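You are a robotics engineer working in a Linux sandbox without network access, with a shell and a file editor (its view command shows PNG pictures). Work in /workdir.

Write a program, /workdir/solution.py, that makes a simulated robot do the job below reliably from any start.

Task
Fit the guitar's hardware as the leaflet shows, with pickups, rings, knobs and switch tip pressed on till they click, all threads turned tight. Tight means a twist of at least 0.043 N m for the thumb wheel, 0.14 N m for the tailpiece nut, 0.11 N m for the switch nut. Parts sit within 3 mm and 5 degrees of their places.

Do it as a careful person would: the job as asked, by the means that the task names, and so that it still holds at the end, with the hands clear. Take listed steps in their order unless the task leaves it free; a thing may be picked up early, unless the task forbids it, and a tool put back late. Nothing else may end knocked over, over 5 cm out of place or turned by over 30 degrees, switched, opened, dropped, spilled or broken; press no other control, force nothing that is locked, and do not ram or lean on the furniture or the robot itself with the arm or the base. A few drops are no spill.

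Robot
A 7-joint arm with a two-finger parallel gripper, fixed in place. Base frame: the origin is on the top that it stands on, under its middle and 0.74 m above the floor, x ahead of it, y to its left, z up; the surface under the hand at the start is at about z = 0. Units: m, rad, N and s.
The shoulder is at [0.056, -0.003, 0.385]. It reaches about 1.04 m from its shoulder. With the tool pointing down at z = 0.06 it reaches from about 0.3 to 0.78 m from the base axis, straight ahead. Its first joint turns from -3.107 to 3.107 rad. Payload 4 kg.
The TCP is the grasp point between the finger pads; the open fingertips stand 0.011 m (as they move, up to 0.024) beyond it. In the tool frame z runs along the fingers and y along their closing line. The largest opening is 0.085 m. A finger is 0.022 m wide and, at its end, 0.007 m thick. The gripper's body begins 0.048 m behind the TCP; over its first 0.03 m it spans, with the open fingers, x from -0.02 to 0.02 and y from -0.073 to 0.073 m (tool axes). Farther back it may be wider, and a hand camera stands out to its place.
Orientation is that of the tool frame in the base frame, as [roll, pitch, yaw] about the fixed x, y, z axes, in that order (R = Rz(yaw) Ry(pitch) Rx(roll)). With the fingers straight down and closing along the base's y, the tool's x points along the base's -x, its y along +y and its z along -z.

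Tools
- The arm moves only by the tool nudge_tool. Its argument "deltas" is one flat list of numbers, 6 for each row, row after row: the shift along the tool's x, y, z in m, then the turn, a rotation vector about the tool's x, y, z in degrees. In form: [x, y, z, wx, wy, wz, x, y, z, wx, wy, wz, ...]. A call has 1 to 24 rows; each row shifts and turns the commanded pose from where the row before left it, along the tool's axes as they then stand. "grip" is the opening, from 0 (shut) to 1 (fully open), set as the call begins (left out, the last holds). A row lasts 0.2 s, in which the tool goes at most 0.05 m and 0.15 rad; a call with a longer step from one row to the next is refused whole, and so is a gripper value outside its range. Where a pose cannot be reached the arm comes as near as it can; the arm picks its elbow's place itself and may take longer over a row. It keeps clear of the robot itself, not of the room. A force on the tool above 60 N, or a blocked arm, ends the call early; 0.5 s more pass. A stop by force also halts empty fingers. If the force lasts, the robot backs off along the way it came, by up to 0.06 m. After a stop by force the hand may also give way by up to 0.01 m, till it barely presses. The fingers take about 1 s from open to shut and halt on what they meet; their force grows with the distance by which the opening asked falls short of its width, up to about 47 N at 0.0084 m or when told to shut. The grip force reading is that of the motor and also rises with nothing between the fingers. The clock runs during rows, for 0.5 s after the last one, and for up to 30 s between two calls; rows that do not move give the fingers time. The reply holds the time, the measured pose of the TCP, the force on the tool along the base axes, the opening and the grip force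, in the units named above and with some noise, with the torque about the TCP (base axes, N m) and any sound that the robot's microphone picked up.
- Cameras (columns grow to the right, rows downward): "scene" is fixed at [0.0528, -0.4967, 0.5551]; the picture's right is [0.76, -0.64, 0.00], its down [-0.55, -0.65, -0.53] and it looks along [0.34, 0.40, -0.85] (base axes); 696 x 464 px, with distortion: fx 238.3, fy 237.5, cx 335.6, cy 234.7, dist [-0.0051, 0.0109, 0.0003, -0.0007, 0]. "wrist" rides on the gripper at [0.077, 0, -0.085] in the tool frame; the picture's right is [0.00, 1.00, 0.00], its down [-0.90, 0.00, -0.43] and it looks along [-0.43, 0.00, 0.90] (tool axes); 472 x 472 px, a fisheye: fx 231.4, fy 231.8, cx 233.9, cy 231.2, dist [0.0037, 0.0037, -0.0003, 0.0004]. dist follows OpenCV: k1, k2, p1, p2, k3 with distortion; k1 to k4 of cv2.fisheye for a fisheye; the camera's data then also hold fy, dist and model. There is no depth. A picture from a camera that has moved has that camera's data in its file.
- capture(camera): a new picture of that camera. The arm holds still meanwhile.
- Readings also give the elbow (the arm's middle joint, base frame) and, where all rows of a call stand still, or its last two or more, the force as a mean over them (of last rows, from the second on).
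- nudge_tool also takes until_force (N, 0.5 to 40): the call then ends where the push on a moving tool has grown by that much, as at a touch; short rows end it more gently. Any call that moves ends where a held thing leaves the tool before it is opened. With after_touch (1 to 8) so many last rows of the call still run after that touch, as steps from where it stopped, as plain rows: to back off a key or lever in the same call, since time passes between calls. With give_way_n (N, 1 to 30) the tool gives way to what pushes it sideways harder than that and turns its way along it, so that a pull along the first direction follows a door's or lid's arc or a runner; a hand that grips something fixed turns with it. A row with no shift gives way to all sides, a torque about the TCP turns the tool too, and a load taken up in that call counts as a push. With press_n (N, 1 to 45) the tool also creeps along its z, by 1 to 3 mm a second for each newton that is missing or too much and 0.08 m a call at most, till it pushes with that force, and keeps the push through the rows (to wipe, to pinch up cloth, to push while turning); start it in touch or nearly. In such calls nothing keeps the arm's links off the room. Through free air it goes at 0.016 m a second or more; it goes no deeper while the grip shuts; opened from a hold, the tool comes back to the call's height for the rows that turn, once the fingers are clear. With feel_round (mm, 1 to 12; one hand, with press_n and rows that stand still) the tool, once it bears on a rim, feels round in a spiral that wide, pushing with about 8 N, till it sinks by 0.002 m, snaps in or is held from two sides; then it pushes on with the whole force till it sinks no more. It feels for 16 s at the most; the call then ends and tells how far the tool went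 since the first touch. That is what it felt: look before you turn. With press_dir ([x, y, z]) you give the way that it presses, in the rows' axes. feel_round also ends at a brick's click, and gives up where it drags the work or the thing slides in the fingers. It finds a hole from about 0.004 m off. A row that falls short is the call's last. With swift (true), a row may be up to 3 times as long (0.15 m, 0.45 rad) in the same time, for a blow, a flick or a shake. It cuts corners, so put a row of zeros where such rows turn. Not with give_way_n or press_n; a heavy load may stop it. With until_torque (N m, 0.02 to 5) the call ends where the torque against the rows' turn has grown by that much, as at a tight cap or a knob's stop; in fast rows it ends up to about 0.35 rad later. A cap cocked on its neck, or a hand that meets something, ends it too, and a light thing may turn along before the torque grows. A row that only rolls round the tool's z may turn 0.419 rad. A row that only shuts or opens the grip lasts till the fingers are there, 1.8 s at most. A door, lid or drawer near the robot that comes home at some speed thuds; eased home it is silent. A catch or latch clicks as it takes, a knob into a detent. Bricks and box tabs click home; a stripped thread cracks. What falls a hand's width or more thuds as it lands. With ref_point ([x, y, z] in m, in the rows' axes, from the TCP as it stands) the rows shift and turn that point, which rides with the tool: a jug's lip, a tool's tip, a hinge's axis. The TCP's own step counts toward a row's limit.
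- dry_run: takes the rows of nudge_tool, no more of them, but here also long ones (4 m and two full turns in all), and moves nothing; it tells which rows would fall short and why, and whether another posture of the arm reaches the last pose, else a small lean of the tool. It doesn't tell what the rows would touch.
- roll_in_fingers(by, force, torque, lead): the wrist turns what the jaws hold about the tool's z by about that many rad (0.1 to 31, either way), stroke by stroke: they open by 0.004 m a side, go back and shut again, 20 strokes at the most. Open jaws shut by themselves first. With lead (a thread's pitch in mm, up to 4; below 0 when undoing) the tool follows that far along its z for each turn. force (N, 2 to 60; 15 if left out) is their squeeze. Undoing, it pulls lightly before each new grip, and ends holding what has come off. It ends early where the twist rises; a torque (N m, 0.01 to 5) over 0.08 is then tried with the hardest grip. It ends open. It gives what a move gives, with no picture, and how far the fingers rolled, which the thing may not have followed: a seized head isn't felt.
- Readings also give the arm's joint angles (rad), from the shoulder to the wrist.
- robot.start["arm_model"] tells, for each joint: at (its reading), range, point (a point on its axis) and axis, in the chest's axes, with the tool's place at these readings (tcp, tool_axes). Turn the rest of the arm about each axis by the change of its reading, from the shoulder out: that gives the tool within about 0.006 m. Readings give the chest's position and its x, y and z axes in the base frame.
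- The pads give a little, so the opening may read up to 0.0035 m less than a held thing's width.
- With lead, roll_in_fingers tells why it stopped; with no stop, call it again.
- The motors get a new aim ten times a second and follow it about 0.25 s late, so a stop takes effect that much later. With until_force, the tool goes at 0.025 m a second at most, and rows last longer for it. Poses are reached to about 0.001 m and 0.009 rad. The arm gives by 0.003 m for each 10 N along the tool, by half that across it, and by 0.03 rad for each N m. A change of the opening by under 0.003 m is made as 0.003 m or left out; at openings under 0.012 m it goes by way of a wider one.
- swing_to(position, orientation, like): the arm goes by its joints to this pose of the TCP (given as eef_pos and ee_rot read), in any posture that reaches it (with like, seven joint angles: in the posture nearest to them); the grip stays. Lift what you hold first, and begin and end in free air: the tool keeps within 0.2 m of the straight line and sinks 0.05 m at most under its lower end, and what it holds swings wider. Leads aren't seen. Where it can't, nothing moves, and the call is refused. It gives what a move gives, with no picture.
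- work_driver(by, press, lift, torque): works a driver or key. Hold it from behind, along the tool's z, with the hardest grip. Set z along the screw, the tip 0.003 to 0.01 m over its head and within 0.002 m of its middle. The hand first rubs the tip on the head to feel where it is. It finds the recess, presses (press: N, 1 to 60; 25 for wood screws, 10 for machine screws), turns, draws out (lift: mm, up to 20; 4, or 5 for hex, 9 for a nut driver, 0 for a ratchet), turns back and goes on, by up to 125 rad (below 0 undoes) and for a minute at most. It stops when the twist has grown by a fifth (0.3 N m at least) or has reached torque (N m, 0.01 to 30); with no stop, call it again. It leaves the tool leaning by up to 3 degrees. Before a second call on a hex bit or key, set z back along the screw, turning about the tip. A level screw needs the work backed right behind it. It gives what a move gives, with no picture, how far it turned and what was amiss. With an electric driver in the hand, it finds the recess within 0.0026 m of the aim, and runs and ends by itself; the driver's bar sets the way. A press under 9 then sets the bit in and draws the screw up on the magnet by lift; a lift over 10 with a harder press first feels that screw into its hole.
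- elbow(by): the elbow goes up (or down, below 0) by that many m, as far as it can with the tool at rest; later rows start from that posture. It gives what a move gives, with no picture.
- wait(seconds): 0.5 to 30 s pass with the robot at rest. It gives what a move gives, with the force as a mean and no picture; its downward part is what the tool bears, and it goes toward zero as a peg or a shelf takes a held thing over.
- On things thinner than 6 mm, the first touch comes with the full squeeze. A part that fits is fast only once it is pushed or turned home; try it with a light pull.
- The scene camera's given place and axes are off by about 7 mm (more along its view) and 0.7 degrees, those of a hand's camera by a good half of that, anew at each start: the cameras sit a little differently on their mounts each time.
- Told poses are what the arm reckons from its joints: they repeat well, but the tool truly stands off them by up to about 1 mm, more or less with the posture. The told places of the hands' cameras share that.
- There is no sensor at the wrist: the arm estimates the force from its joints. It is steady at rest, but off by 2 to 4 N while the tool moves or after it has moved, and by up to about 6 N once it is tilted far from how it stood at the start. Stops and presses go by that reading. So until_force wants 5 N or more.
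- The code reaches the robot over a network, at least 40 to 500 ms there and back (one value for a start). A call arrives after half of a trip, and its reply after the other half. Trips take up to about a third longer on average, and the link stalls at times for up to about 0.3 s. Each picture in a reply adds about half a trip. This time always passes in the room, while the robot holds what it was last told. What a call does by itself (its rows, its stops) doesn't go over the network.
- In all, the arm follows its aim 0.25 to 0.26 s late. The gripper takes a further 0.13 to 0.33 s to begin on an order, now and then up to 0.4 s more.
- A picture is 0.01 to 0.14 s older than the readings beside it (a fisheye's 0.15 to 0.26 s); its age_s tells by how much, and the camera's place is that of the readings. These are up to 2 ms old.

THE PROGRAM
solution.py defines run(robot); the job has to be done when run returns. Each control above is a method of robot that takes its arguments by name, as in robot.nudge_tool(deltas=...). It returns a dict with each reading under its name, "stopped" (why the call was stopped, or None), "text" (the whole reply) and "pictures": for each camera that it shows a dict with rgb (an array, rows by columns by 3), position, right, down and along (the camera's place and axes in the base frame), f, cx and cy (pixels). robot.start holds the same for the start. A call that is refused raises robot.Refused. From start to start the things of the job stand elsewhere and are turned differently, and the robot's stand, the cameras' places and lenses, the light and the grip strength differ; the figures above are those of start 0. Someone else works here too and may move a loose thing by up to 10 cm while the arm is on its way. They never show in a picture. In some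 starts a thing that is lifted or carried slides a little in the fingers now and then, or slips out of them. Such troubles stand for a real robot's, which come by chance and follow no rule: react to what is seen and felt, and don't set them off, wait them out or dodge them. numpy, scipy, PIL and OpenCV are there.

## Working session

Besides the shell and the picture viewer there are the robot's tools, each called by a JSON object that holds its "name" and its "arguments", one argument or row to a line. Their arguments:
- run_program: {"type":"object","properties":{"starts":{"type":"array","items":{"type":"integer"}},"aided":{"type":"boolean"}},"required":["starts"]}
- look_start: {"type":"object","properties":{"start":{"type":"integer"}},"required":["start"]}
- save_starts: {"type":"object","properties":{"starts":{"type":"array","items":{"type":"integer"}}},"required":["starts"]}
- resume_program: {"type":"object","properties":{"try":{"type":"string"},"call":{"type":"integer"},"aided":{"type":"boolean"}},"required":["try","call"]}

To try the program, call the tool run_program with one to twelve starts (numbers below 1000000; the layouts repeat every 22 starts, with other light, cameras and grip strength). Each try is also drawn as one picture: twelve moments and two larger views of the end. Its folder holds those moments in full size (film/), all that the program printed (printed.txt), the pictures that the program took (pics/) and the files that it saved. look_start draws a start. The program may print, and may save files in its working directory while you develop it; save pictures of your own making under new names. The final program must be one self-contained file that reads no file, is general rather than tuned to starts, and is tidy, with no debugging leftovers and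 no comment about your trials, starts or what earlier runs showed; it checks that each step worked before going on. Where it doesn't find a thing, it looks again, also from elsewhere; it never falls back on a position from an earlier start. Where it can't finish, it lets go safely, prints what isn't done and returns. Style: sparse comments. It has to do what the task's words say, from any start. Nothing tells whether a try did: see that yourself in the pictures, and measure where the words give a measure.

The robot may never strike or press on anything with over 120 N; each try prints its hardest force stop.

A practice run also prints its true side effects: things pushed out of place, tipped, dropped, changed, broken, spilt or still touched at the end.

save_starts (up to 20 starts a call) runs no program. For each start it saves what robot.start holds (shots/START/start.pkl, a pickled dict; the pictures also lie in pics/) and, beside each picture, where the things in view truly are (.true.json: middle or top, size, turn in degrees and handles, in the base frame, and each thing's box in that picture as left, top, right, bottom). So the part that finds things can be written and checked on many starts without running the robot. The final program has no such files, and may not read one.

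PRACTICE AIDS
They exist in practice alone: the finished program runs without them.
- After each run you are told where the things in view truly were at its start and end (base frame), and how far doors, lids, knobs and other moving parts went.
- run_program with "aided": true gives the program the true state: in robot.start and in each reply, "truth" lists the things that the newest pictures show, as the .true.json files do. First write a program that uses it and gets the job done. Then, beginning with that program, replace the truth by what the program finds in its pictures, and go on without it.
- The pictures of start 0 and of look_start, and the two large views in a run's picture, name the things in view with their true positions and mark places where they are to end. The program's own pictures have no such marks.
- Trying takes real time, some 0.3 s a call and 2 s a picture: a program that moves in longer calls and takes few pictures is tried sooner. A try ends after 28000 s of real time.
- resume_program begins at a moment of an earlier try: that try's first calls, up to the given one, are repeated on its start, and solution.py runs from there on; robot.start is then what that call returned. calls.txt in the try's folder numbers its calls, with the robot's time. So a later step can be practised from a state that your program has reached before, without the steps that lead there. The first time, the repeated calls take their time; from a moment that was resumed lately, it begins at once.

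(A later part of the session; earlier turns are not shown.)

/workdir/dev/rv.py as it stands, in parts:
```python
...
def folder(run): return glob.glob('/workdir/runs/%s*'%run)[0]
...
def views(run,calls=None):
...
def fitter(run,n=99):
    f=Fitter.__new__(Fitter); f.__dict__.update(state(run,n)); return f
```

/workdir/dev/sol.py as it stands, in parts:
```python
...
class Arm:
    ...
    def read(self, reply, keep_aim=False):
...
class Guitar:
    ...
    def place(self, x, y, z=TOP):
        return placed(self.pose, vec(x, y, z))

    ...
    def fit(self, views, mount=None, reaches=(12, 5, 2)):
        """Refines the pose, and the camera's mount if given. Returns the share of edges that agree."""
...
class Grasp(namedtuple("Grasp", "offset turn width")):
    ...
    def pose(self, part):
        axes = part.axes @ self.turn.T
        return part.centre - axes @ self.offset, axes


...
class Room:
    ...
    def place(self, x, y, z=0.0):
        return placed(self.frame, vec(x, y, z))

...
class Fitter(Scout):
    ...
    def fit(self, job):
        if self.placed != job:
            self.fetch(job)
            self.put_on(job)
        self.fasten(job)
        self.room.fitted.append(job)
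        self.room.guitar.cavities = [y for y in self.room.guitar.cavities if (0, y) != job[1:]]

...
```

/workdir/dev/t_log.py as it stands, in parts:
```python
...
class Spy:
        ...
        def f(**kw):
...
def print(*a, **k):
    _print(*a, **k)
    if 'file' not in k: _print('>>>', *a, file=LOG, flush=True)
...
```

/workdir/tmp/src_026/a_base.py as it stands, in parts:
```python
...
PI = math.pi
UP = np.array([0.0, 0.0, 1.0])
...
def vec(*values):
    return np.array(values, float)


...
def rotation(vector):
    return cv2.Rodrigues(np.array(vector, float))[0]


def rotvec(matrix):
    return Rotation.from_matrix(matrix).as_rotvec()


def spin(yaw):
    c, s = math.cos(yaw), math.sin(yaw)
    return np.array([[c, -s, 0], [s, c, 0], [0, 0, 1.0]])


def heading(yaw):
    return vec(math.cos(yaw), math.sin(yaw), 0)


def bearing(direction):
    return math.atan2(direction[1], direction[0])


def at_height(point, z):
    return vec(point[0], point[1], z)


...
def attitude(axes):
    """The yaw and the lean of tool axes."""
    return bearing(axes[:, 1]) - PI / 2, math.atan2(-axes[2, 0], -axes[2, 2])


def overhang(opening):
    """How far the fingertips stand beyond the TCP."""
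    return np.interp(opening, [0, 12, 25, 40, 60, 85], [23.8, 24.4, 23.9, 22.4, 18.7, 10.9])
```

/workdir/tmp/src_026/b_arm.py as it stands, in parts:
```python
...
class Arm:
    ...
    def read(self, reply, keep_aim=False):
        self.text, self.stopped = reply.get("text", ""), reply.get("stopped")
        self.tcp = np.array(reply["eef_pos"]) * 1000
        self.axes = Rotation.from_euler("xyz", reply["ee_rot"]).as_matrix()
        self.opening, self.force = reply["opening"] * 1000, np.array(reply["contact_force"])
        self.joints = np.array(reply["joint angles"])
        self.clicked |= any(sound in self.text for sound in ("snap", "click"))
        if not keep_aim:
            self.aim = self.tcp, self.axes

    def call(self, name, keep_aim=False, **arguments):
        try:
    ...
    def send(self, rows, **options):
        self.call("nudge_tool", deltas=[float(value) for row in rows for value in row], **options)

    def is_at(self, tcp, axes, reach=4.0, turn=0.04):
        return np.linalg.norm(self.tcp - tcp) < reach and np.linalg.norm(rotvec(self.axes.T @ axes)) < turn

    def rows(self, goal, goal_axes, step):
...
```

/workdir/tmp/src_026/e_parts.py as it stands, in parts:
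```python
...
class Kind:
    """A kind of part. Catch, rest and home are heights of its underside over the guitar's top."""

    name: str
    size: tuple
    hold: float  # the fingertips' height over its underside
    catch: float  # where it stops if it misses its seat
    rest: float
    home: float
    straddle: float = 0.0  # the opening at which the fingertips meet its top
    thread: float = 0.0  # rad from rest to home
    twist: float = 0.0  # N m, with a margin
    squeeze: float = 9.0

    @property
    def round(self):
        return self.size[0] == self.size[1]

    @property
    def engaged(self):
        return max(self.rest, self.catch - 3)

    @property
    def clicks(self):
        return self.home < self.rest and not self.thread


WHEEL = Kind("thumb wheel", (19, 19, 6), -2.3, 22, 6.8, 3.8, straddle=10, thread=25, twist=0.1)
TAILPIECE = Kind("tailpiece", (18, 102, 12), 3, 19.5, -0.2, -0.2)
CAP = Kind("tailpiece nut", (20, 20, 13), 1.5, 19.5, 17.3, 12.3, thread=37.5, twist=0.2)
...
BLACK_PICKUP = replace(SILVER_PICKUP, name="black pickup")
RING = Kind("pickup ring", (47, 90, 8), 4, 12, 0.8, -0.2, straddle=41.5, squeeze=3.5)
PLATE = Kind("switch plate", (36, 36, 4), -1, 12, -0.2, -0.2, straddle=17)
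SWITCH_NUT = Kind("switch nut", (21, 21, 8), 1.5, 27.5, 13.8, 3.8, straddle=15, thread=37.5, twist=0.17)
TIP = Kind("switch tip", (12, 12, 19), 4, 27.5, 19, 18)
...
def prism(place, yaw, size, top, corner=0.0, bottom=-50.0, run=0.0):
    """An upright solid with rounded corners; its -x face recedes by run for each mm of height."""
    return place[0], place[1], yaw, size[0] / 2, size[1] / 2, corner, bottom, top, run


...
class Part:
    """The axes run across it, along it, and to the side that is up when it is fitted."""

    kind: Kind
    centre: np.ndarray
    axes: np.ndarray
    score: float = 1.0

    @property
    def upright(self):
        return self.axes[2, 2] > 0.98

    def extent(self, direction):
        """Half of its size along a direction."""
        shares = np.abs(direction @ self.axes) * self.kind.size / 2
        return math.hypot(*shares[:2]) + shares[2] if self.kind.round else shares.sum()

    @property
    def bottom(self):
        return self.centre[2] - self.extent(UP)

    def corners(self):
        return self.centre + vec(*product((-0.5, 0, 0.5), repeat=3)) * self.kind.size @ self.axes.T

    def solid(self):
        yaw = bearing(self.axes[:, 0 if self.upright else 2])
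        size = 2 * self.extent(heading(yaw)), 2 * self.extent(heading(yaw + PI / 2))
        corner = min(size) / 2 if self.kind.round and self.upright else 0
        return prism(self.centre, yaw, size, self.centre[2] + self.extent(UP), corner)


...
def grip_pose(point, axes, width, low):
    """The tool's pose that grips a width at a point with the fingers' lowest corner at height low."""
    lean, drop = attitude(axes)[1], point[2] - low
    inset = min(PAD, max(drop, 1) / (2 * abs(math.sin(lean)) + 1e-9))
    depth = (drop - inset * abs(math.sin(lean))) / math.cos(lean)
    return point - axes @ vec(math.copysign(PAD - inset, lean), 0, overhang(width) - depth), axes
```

```bash
cd /workdir && grep -h REFUSED runs/026_start*/trace.txt | cut -c1-260 | sed 's/^[0-9]* //' | sort | uniq -c | sort -rn | head -5; cat > /tmp/a4.py <<'E'
import sys; sys.path.insert(0,'/workdir/dev')
from rv import *
import re
for s in (2,3,7,8,13):
    run='026_start%d'%s; L=open(folder(run)+'/trace.txt').read().split('\n')
    calls=[int(l.split()[0])+1 for l in L if 'check_guitar>look_from>look' in l and 'register' not in l]
    V=views(run,calls); out=[]
    for j in range(17):
        try: f=fitter(run,j)
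        except Exception: break
        n=min((c for c in calls if c>f.n),default=None)
        if n is None: break
        g=f.room.guitar; p0=g.pose.copy(); P=np.array([g.place(0,-48),g.place(0,250)])
        sh=g.fit([V[n]],reaches=(5,2)); Q=np.array([g.place(0,-48),g.place(0,250)])
        out.append('%.2f/%.2f'%(sh,np.linalg.norm(P-Q,axis=1).max()))
    print(s,' '.join(out))
E
python /tmp/a4.py
```

```text
     10 fetch>candidates>survey>look_from>travel>swing swing_to REFUSED it found no way there; nothing moved
      6 survey>look_from>travel>swing swing_to REFUSED it found no way there; nothing moved
      6 fetch>inspect>look_round>look_from>travel>swing swing_to REFUSED it found no way there; nothing moved
      3 put_on>check_guitar>register>look_from>travel>swing swing_to REFUSED it found no way there; nothing moved
      3 put_on>check_guitar>look_from>travel>swing swing_to REFUSED it found no way there; nothing moved
2 0.95/0.27 0.96/0.24 0.92/0.40 0.86/1.00 0.95/0.30 0.93/0.47 0.82/0.40 0.95/0.39 1.01/0.50 0.33/21.41 1.00/0.56 1.00/0.61 0.97/0.63 0.97/0.57 1.00/0.65 1.00/0.71 0.99/0.67
3 0.92/0.29 0.92/0.52 0.88/0.38 0.90/0.52 0.89/0.37 0.92/0.41 0.80/0.38 0.92/0.51 1.00/1.00 0.49/37.14 1.00/0.99 1.00/0.99 1.00/0.45 1.00/0.36 0.99/0.54 1.00/0.39 0.99/0.72
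7 0.91/0.44 0.92/0.14 0.91/0.31 0.91/0.32 0.90/0.38 0.91/0.23 0.81/0.35 0.90/0.17 1.00/0.40 0.56/30.34
8 0.96/0.15 0.97/0.17 0.91/0.13 0.96/0.24 0.95/0.30 0.94/0.38 0.91/0.28 0.87/0.14 1.00/0.12 1.00/0.11 1.00/0.16 1.00/0.05 1.00/0.46 1.00/0.43 0.97/22.35 1.00/0.45 0.93/31.63
13 0.91/0.29 0.91/0.35 0.87/0.24 0.91/0.07 0.92/0.46 0.90/0.49 0.82/0.65 0.93/0.46
```

```bash
cd /workdir && grep -B1 -A2 REFUSED runs/026_start*/trace.txt | grep -v "survey" | cut -c10-170 | grep -B1 -A2 REFUSED | head -50; grep -c REFUSED runs/026_start*/trace.txt | tr '\n' ' '
```

```text
start2/trace.txt-2126 4071 put_on>check_guitar>look_from>travel>move nudge 4  [  46.8 -447.5  125.6] [-11.5 -57.2] F [-0.5 -2.3 -1.6] w 11.5 38N 
start2/trace.txt:2126 put_on>check_guitar>look_from>travel>swing swing_to REFUSED it found no way there; nothing moved
start2/trace.txt:2126 put_on>check_guitar>register>look_from>travel>swing swing_to REFUSED it found no way there; nothing moved
start2/trace.txt:2126 put_on>check_guitar>register>look_from>travel>swing swing_to REFUSED it found no way there; nothing moved
start2/trace.txt:2126 put_on>check_guitar>register>look_from>travel>swing swing_to REFUSED it found no way there; nothing moved
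start2/trace.txt-2127 4080 put_on>check_guitar>register>find_guitar>travel>swing swing 0  [ 250.9 -161.   380. ] [-220.1   -0.1] F [ 0.6 -1.5 -0.5] w 11.5 37N 
start2/trace.txt-2128 4082 put_on>check_guitar>register>find_guitar>look wait 0 {'seconds': 0.5} [ 250.8 -161.1  380. ] [-220.2   -0.1] F [ 0.6 -1.6 -0.6] w 11.5
--
start2/trace.txt-2249 4292 put_on>check_guitar>look_from>travel>move nudge 4  [ 227.7 -236.9  125.1] [30.3 25.4] F [-0.2 -1.5 -0.1] w 24.4 43N 
start2/trace.txt:2249 put_on>check_guitar>look_from>travel>swing swing_to REFUSED it found no way there; nothing moved
start2/trace.txt-2250 4296 put_on>check_guitar>register>look_from>travel>swing swing 0  [287.4 -14.8 204.9] [-221.7   -0.1] F [-0.4 -1.2 -1.6] w 24.4 43N 
start2/trace.txt-2251 4297 put_on>check_guitar>register>look_from>look wait 0 {'seconds': 0.5} [287.5 -15.1 204.7] [-221.8   -0.1] F [-0.5 -1.2 -1.7] w 24.4 42N 
--
start3/trace.txt-915 2314 fetch>inspect>look_round>look_from>travel>move nudge 2  [ 15.  346.8 125.2] [-82.3  -0. ] F [-1.5 -1.2 -0.6] w 85.2 0N 
start3/trace.txt:915 fetch>inspect>look_round>look_from>travel>swing swing_to REFUSED it found no way there; nothing moved
start3/trace.txt:915 fetch>inspect>look_round>look_from>travel>swing swing_to REFUSED it found no way there; nothing moved
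start3/trace.txt:915 fetch>inspect>look_round>look_from>travel>swing swing_to REFUSED it found no way there; nothing moved
start3/trace.txt-916 2320 fetch>inspect>look_round>look_from>travel>swing swing 0  [ 10.  336.3 125.3] [-13.3  -0. ] F [-1.8  1.1  0.7] w 85.2 0N 
start3/trace.txt-917 2321 fetch>inspect>look_round>look_from>travel>move nudge 2  [ 10.6 335.4  93.6] [-13.4   0. ] F [-2.6 -0.6  0. ] w 85.2 0N 
--
start3/trace.txt-920 2325 fetch>inspect>look_round>look_from>travel>move nudge 2  [ 10.2 336.  125.6] [-13.4  -0. ] F [-1.  -0.5  0.1] w 85.2 0N 
start3/trace.txt:920 fetch>inspect>look_round>look_from>travel>swing swing_to REFUSED it found no way there; nothing moved
start3/trace.txt:920 fetch>inspect>look_round>look_from>travel>swing swing_to REFUSED it found no way there; nothing moved
start3/trace.txt:920 fetch>inspect>look_round>look_from>travel>swing swing_to REFUSED it found no way there; nothing moved
start3/trace.txt-921 2329 fetch>inspect>look_round>look_from>travel>swing swing 0  [-11.6 407.8 125.3] [-46.4   0.1] F [-2.5 -1.1 -0.3] w 85.2 0N 
start3/trace.txt-922 2331 fetch>inspect>look_round>look_from>travel>move nudge 2  [-11.5 407.6  94.1] [-46.3   0.2] F [-2.2  1.4  1. ] w 85.2 0N 
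--
start3/trace.txt-1392 3380 put_on>check_guitar>look_from>travel>move nudge 4  [ 421.4 -280.9  124.8] [ 42.8 -42.8] F [-4.9 -0.7 -0.8] w 11.5 38N 
start3/trace.txt:1392 put_on>check_guitar>look_from>travel>swing swing_to REFUSED it found no way there; nothing moved
start3/trace.txt-1393 3392 put_on>check_guitar>register>look_from>travel>swing swing 0  [274.  -88.2 205.3] [-164.7   -0. ] F [-1.7  0.2  1.3] w 11.5 38N 
start3/trace.txt-1394 3394 put_on>check_guitar>register>look_from>look wait 0 {'seconds': 0.5} [273.8 -88.1 205.1] [-164.7   -0. ] F [-1.9  0.3  1. ] w 11.5 38N 
runs/026_start0/trace.txt:10 runs/026_start13/trace.txt:1 runs/026_start19/trace.txt:0 runs/026_start2/trace.txt:7 runs/026_start20/trace.txt:0 runs/026_start3/trace.txt:8 runs/026_start4/trace.txt:1 runs/026_start5/trace.txt:0 runs/026_start7/trace.txt:1 runs/026_start8/trace.txt:0 
```

```bash
cd /workdir && python - <<'E'
import re
def sub(f,a,b,cnt=1):
    s=open('src/'+f).read(); assert a in s,(f,a); open('src/'+f,'w').write(s.replace(a,b,cnt))
# base
sub('a_base.py','''    return np.interp(opening, [0, 12, 25, 40, 60, 85], [23.8, 24.4, 23.9, 22.4, 18.7, 10.9])''',
'''    return math.sqrt(57.15 ** 2 - (opening / 2 - 5.5) ** 2) - 32.9''')
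sub('a_base.py','''def spin(yaw):''','''def angle_between(axes, other):
    return math.acos(np.clip(((axes * other).sum() - 1) / 2, -1, 1))


def spin(yaw):''')
# arm
sub('b_arm.py','''        self.joints = np.array(reply["joint angles"])''','''        self.joints, self.squeeze = np.array(reply["joint angles"]), reply["finger_force"]''')
sub('b_arm.py','''np.linalg.norm(rotvec(self.axes.T @ axes)) < turn''','''angle_between(self.axes, axes) < turn''')
sub('b_arm.py','''        self.aim = self.tcp, self.axes
        self.send(self.rows(self.tcp + height * UP, self.axes, 8)[0])
''','''        goal = self.tcp[2] + height
        for _ in range(3):
            self.aim = self.tcp, self.axes
            self.send(self.rows(at_height(self.tcp, goal), self.axes, 8)[0])
            if not self.stopped:
                break
''')
# parts
sub('e_parts.py','''    squeeze: float = 9.0
''','''    squeeze: float = 9.0
    two_faced: bool = False  # looks the same upside down
''')
sub('e_parts.py','thread=25, twist=0.1)','thread=25, twist=0.1, two_faced=True)')
sub('e_parts.py','3, 19.5, -0.2, -0.2)','3, 19.5, -0.2, -0.2, two_faced=True)')
sub('e_parts.py','straddle=41.5, squeeze=3.5)','straddle=75, squeeze=3.5, two_faced=True)')
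sub('e_parts.py','straddle=17)','straddle=17, two_faced=True)')
sub('e_parts.py','thread=37.5, twist=0.17)','thread=37.5, twist=0.17,\n                  two_faced=True)')
sub('e_parts.py','''    score: float = 1.0

    @property
    def upright(self):
        return self.axes[2, 2] > 0.98
''','''    score: float = 1.0
    tumbled: bool = False  # it may lie any way up

    @property
    def tilt(self):
        return math.acos(np.clip(self.axes[2, 2], -1, 1))

    @property
    def upright(self):
        return self.tilt < 0.1

    @property
    def flat(self):
        return abs(self.axes[2, 2]) > 0.995
''')
sub('e_parts.py','''        yaw = bearing(self.axes[:, 0 if self.upright else 2])
        size = 2 * self.extent(heading(yaw)), 2 * self.extent(heading(yaw + PI / 2))
        corner = min(size) / 2 if self.kind.round and self.upright else 0
        return prism(self.centre, yaw, size, self.centre[2] + self.extent(UP), corner)
''','''        yaw = bearing(self.axes[:, 2 if self.kind.round else int(abs(self.axes[2, 1]) < 0.9)])
        size = 2 * self.extent(heading(yaw)), 2 * self.extent(heading(yaw + PI / 2))
        corner = min(size) / 2 if self.kind.round and self.flat else 0
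        return prism(self.centre, yaw, size, self.centre[2] + self.extent(UP), corner)

    def settled(self, support):
        """How it would come to rest on a level support."""
        down, size = -self.axes[2], vec(*self.kind.size)
        faces = np.diag(np.where(down < 0, -1.0, 1.0))
        if self.kind.round:
            faces[:2] = heading(bearing(down)), np.zeros(3)
        normal, foot = self.axes @ faces[np.argmax(faces @ down / size)], self.axes @ (size / 2 @ faces)
        turn = rotation(heading(bearing(normal) + PI / 2) * math.acos(np.clip(-normal[2], -1, 1)))
        part = replace(self, axes=turn @ self.axes)
        part.centre = at_height(self.centre + foot - turn @ foot, support + part.extent(UP))
        return part
''')
sub('e_parts.py','''    lean, drop = attitude(axes)[1], point[2] - low
''','''    lean, drop = attitude(axes)[1], min(point[2] - low, 10)
''')
E
grep -n "drop" src/e_parts.py
```

```text
140:    lean, drop = attitude(axes)[1], min(point[2] - low, 10)
141:    inset = min(PAD, max(drop, 1) / (2 * abs(math.sin(lean)) + 1e-9))
142:    depth = (drop - inset * abs(math.sin(lean))) / math.cos(lean)
```

```bash
cd /workdir; wc -l src/*.py dev/*.py
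```

```text
    89 src/a_base.py
   154 src/b_arm.py
    82 src/c_view.py
   138 src/d_guitar.py
   143 src/e_parts.py
   123 src/f_room.py
   295 src/g_vision.py
   101 src/h_pilot.py
   107 src/i_scout.py
   377 src/j_fitter.py
    58 dev/ba.py
   102 dev/base.py
     5 dev/build.py
    43 dev/cam.py
    38 dev/ds.py
    25 dev/exp.py
    11 dev/layouts.py
    38 dev/posts.py
    13 dev/resume.py
    21 dev/rv.py
  1596 dev/sol.py
    58 dev/t_collect.py
    35 dev/t_lab.py
    96 dev/t_log.py
     1 dev/t_opt.py
    18 dev/t_x.py
  3767 total
```

```bash
cd /workdir; cat src/a_base.py src/b_arm.py src/c_view.py
```

```text
"""Fits the hardware of an electric guitar. Lengths are in mm, angles in rad."""
import math
from collections import namedtuple
from dataclasses import dataclass, replace
from functools import cached_property, lru_cache
from itertools import product

import cv2
import numpy as np
from scipy import ndimage
from scipy.interpolate import CubicSpline
from scipy.optimize import least_squares
from scipy.spatial.transform import Rotation

PI = math.pi
UP = np.array([0.0, 0.0, 1.0])
FLIP = np.diag([-1.0, 1.0, -1.0])


class Trouble(Exception):
    """A step did not go as planned."""


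class Refusal(Trouble):
    """A move was not begun."""


class Lost(Trouble):
    """A part is not where it was thought to be."""

    def __init__(self, part):
        super().__init__(f"the {part.kind.name} is not where it should be")
        self.part = part


def vec(*values):
    return np.array(values, float)


def wrap(angle, period=2 * PI):
    return (angle + period / 2) % period - period / 2


def rotation(vector):
    return cv2.Rodrigues(np.array(vector, float))[0]


def rotvec(matrix):
    return Rotation.from_matrix(matrix).as_rotvec()


def angle_between(axes, other):
    return math.acos(np.clip(((axes * other).sum() - 1) / 2, -1, 1))


def spin(yaw):
    c, s = math.cos(yaw), math.sin(yaw)
    return np.array([[c, -s, 0], [s, c, 0], [0, 0, 1.0]])


def heading(yaw):
    return vec(math.cos(yaw), math.sin(yaw), 0)


def bearing(direction):
    return math.atan2(direction[1], direction[0])


def at_height(point, z):
    return vec(point[0], point[1], z)


def apart(a, b):
    return math.hypot(a[0] - b[0], a[1] - b[1])


def pointing(yaw, lean=0.0):
    """Tool axes. Yaw runs from the camera to the fingers; a lean lowers the camera."""
    return spin(yaw) @ rotation([0, -lean, 0]) @ FLIP


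def attitude(axes):
    """The yaw and the lean of tool axes."""
    return bearing(axes[:, 1]) - PI / 2, math.atan2(-axes[2, 0], -axes[2, 2])


def overhang(opening):
    """How far the fingertips stand beyond the TCP."""
    return math.sqrt(57.15 ** 2 - (opening / 2 - 5.5) ** 2) - 32.9
class Chain:
    """The arm's kinematics."""

    def __init__(self, start):
        model, chest = start["arm_model"], np.array(start["chest axes"]).T
        origin = np.array(start["chest position"])
        self.at, self.limits = np.array(model["at"]), np.array(model["range"])
        self.points = (np.array(model["point"]) @ chest.T + origin) * 1000
        self.axes = np.array(model["axis"]) @ chest.T
        self.axes /= np.linalg.norm(self.axes, axis=1, keepdims=True)
        self.tcp = (chest @ np.array(model["tcp"]) + origin) * 1000
        self.tool = rotation(rotvec(chest @ np.array(model["tool_axes"]).T))
        self.shoulder = at_height(self.points[0], self.points[1][2])
        self.hand = np.linalg.norm(self.tcp - self.points[5])

    def forward(self, joints):
        turn, shift, points, axes = np.eye(3), np.zeros(3), [], []
        for point, axis, angle in zip(self.points, self.axes, joints - self.at):
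            points.append(turn @ point + shift)
            axes.append(turn @ axis)
            step = rotation(axes[-1] * angle)
            turn, shift = step @ turn, step @ (shift - points[-1]) + points[-1]
        return turn @ self.tcp + shift, turn @ self.tool, np.array(points), np.array(axes)

    def polar(self, tcp, axes):
        """The wrist's radius and bearing about the first joint, and the hand's angles."""
        wrist = tcp - self.hand * axes[:, 2] - self.shoulder
        yaw, lean = attitude(axes)
        return vec(math.hypot(*wrist[:2]), bearing(wrist), tcp[2], wrap(yaw - bearing(wrist) - PI), lean)

    def from_polar(self, radius, azimuth, z, roll, lean):
        axes = pointing(roll + azimuth + PI, lean)
        return at_height(self.shoulder + radius * heading(azimuth) + self.hand * axes[:, 2], z), axes

    def span(self, tcp, axes):
        return np.linalg.norm(tcp - self.hand * axes[:, 2] - self.shoulder)

    def posture(self, tcp, axes):
        """Joint angles with the elbow up, or None if the pose is not well within reach."""
        if not 250 < self.span(tcp, axes) < 710:
            return None
        _, azimuth, _, roll, _ = self.polar(tcp, axes)
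        joints = vec(azimuth, 0.3, 0, 1.9, 0, 0.95, roll)
        for _ in range(30):
            place, turn, points, hinges = self.forward(joints)
            error = np.r_[tcp - place, 300 * rotvec(axes @ turn.T)]
            if np.linalg.norm(error) < 0.5:
                room = np.minimum(joints - self.limits[:, 0], self.limits[:, 1] - joints)
                fine = (room > [0.3, 0.1, 0, 0.01, 1.5, 0.1, 0.15]).all() and joints[5] > 0.2
                return joints if fine and abs(roll) < 2.9 else None
            jacobian = np.r_[np.cross(hinges, place - points).T, 300 * hinges.T]
            jacobian[:, 2] = 0
            step = jacobian.T @ np.linalg.solve(jacobian @ jacobian.T + 10 * np.eye(6), error)
            joints = joints + step * min(1, 0.5 / np.abs(step).max())
        return None


class Arm:
    """Moves the tool to poses in the base frame and keeps its latest readings."""

    STILL = [0.0] * 6

    def __init__(self, robot):
        self.robot, self.chain = robot, Chain(robot.start)
        self.mount, self.gains, self.clicked = np.zeros(6), np.ones(3), False
        self.read(robot.start)

    def read(self, reply, keep_aim=False):
        self.text, self.stopped = reply.get("text", ""), reply.get("stopped")
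        self.tcp = np.array(reply["eef_pos"]) * 1000
        self.axes = Rotation.from_euler("xyz", reply["ee_rot"]).as_matrix()
        self.opening, self.force = reply["opening"] * 1000, np.array(reply["contact_force"])
        self.joints, self.squeeze = np.array(reply["joint angles"]), reply["finger_force"]
        self.clicked |= any(sound in self.text for sound in ("snap", "click"))
        if not keep_aim:
            self.aim = self.tcp, self.axes

    def call(self, name, keep_aim=False, **arguments):
        try:
            self.read(getattr(self.robot, name)(**arguments), keep_aim)
        except self.robot.Refused as refusal:
            raise Refusal(f"{name} was refused: {refusal}") from None

    def send(self, rows, **options):
        self.call("nudge_tool", deltas=[float(value) for row in rows for value in row], **options)

    def is_at(self, tcp, axes, reach=4.0, turn=0.04):
        return np.linalg.norm(self.tcp - tcp) < reach and angle_between(self.axes, axes) < turn

    def rows(self, goal, goal_axes, step):
        (tcp, axes), rows = self.aim, []
        turn = rotvec(axes.T @ goal_axes)
        count = math.ceil(max(1, np.linalg.norm(goal - tcp) / step, np.linalg.norm(turn) / 0.145))
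        for _ in range(min(count, 22)):
            rows.append([*(axes.T @ (goal - self.aim[0]) / count / 1000), *np.degrees(turn / count)])
            tcp, axes = tcp + (goal - self.aim[0]) / count, axes @ rotation(turn / count)
        return rows, (tcp, axes), count <= 22

    def move(self, tcp, axes=None, step=45, rest=0, slack=4.0, **options):
        """A straight move. Returns False if it ended at a touch that was asked for."""
        axes, last = self.aim[1] if axes is None else axes, False
        while not last:
            rows, end, last = self.rows(tcp, axes, step)
            self.send(rows + [self.STILL] * rest, **options)
            if self.stopped and "until_force" in options:
                return False
            if self.stopped or not self.is_at(*end, slack, slack / 100):
                raise Trouble(f"the hand fell short ({self.stopped})")
            self.aim = end
        return True

    def swing(self, tcp, axes, joints):
        orientation = Rotation.from_matrix(axes).as_euler("xyz")
        self.call("swing_to", position=(tcp / 1000).tolist(), orientation=orientation.tolist(),
                  like=joints.tolist())
        if self.stopped or not self.is_at(tcp, axes):
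            raise Trouble(f"the swing fell short ({self.stopped})")
        self.aim = tcp, axes

    def settle(self, tcp, axes):
        """Goes to a pose and takes out what the joints' friction leaves."""
        self.move(tcp, axes, step=20, rest=2)
        for _ in range(4):
            if apart(self.tcp, tcp) < 0.5 and self.is_at(tcp, axes, 0.9, 0.01):
                break
            self.aim = self.tcp, self.axes
            self.move(tcp, axes, rest=2)
        self.aim = self.tcp, self.axes

    def lower(self, z, step=2.0):
        """Goes straight down to this height, or until the hand meets something."""
        return self.move(at_height(self.aim[0], z), step=step, slack=6, until_force=6)

    def lift(self, height):
        """Goes straight up, whatever the hand was last told."""
        goal = self.tcp[2] + height
        for _ in range(3):
            self.aim = self.tcp, self.axes
            self.send(self.rows(at_height(self.tcp, goal), self.axes, 8)[0])
            if not self.stopped:
                break

    def push(self, force, **options):
        self.send([self.STILL] * 4, press_n=force, press_dir=(-self.axes[2]).tolist(), **options)

    def grip(self, opening):
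        aim = self.aim
        self.send([self.STILL], grip=float(np.clip(opening / 85, 0, 1)))
        self.aim = aim

    def look(self):
        self.call("wait", keep_aim=True, seconds=0.5)
        picture = self.robot.capture(camera="wrist")["pictures"]["wrist"]
        return View(picture, self.opening, self.mount, self.gains)
def edge_field(rgb):
    """Edges as unit vectors at twice their normals' angles, fading where they are faint."""
    dx, dy = (cv2.Scharr(rgb, -1, *order) / 32 for order in ((1, 0), (0, 1)))
    energy = (dx * dx + dy * dy).mean(2)
    scale = 2 * cv2.GaussianBlur(energy, None, 1.5) + 3 * np.median(energy[energy > 0.01]) + 4
    field = np.dstack([(dx * dx - dy * dy).mean(2), 2 * (dx * dy).mean(2)]) / scale[..., None]
    return field / np.sqrt(np.linalg.norm(field, axis=2, keepdims=True) + 0.1)


class View:
    """A picture of the hand's fisheye camera; mount corrects the camera's told pose."""

    def __init__(self, picture, opening, mount, gains):
        self.rgb, self.opening = np.asarray(picture["rgb"], np.float32) * np.float32(gains), opening
        self.told = (np.array(picture["position"]) * 1000,
                     np.array([picture["right"], picture["down"], picture["along"]], float))
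        self.focal = vec(picture["f"], picture.get("fy", picture["f"]))
        self.centre = vec(picture["cx"], picture["cy"])
        self.bend = np.r_[np.array(picture["dist"], float)[3::-1], 1]
        self.remount(mount)

    @cached_property
    def edges(self):
        field = edge_field(self.rgb)
        return cv2.GaussianBlur(field, None, 1.3), field

    def remount(self, mount):
        place, axes = self.told
        self.place, self.axes = place + axes.T @ mount[:3], rotation(mount[3:] / 1000) @ axes

    def pixels(self, points):
        local = (points - self.place) @ self.axes.T
        radius = np.hypot(local[..., 0], local[..., 1]) + 1e-9
        angle = np.arctan2(radius, local[..., 2])
        scale = angle * np.polyval(self.bend, angle ** 2) / radius
        return local[..., :2] * scale[..., None] * self.focal + self.centre

    def rays(self, pixels):
        flat = (pixels - self.centre) / self.focal
        radius = angle = np.linalg.norm(flat, axis=-1, keepdims=True) + 1e-9
        for _ in range(3):
            angle = radius / np.polyval(self.bend, angle ** 2)
        return np.concatenate([flat / radius * np.sin(angle), np.cos(angle)], -1) @ self.axes

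    def ground(self, pixels, z):
        rays = self.rays(pixels)
        return self.place + rays * (z - self.place[2]) / rays[..., 2:]

    def shows(self, pixels):
        """Which pixels lie in the lens circle and clear of the fingers."""
        x, y = pixels[..., 0] - self.centre[0], pixels[..., 1] - self.centre[1]
        between = (np.abs(x) < self.opening - 35) & (y < 100)
        return (np.hypot(x, y) < 226) & ((y < 15) | between)

    def sample(self, pixels, layer=None):
        layer = self.rgb if layer is None else layer
        return cv2.remap(layer, pixels.astype(np.float32), None, cv2.INTER_LINEAR)

    def plan(self, points):
        """The colours at a grid of points, and which of them are in view."""
        pixels = self.pixels(points)
        return self.sample(pixels), self.shows(pixels)


def grid(centre, half, step, z=0.0):
    x, y = np.meshgrid(*(np.arange(-half, half + step / 2, step) + c for c in centre[:2]))
    return np.dstack([x, y, np.full_like(x, z)])


def blueness(rgb):
    return (rgb[..., 2] - rgb[..., 0]) / (rgb[..., 2] + rgb[..., 0] + 10)


def white_balance(views):
    """Gains that make the table, the commonest dull colour, a neutral mid grey."""
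    colours = np.concatenate([rgb[shown] for rgb, shown in
                              (view.plan(grid(view.place, 350, 7.0)) for view in views)])
    colours = colours[(colours.min(1) > 60) & (colours.max(1) < 230) & (np.abs(blueness(colours)) < 0.15)]
    grey = np.median(colours, 0)
    for _ in range(3):
        grey = np.median(colours[np.abs(blueness(colours) - blueness(grey)) < 0.04], 0)
    return np.float32(125 / grey)
```

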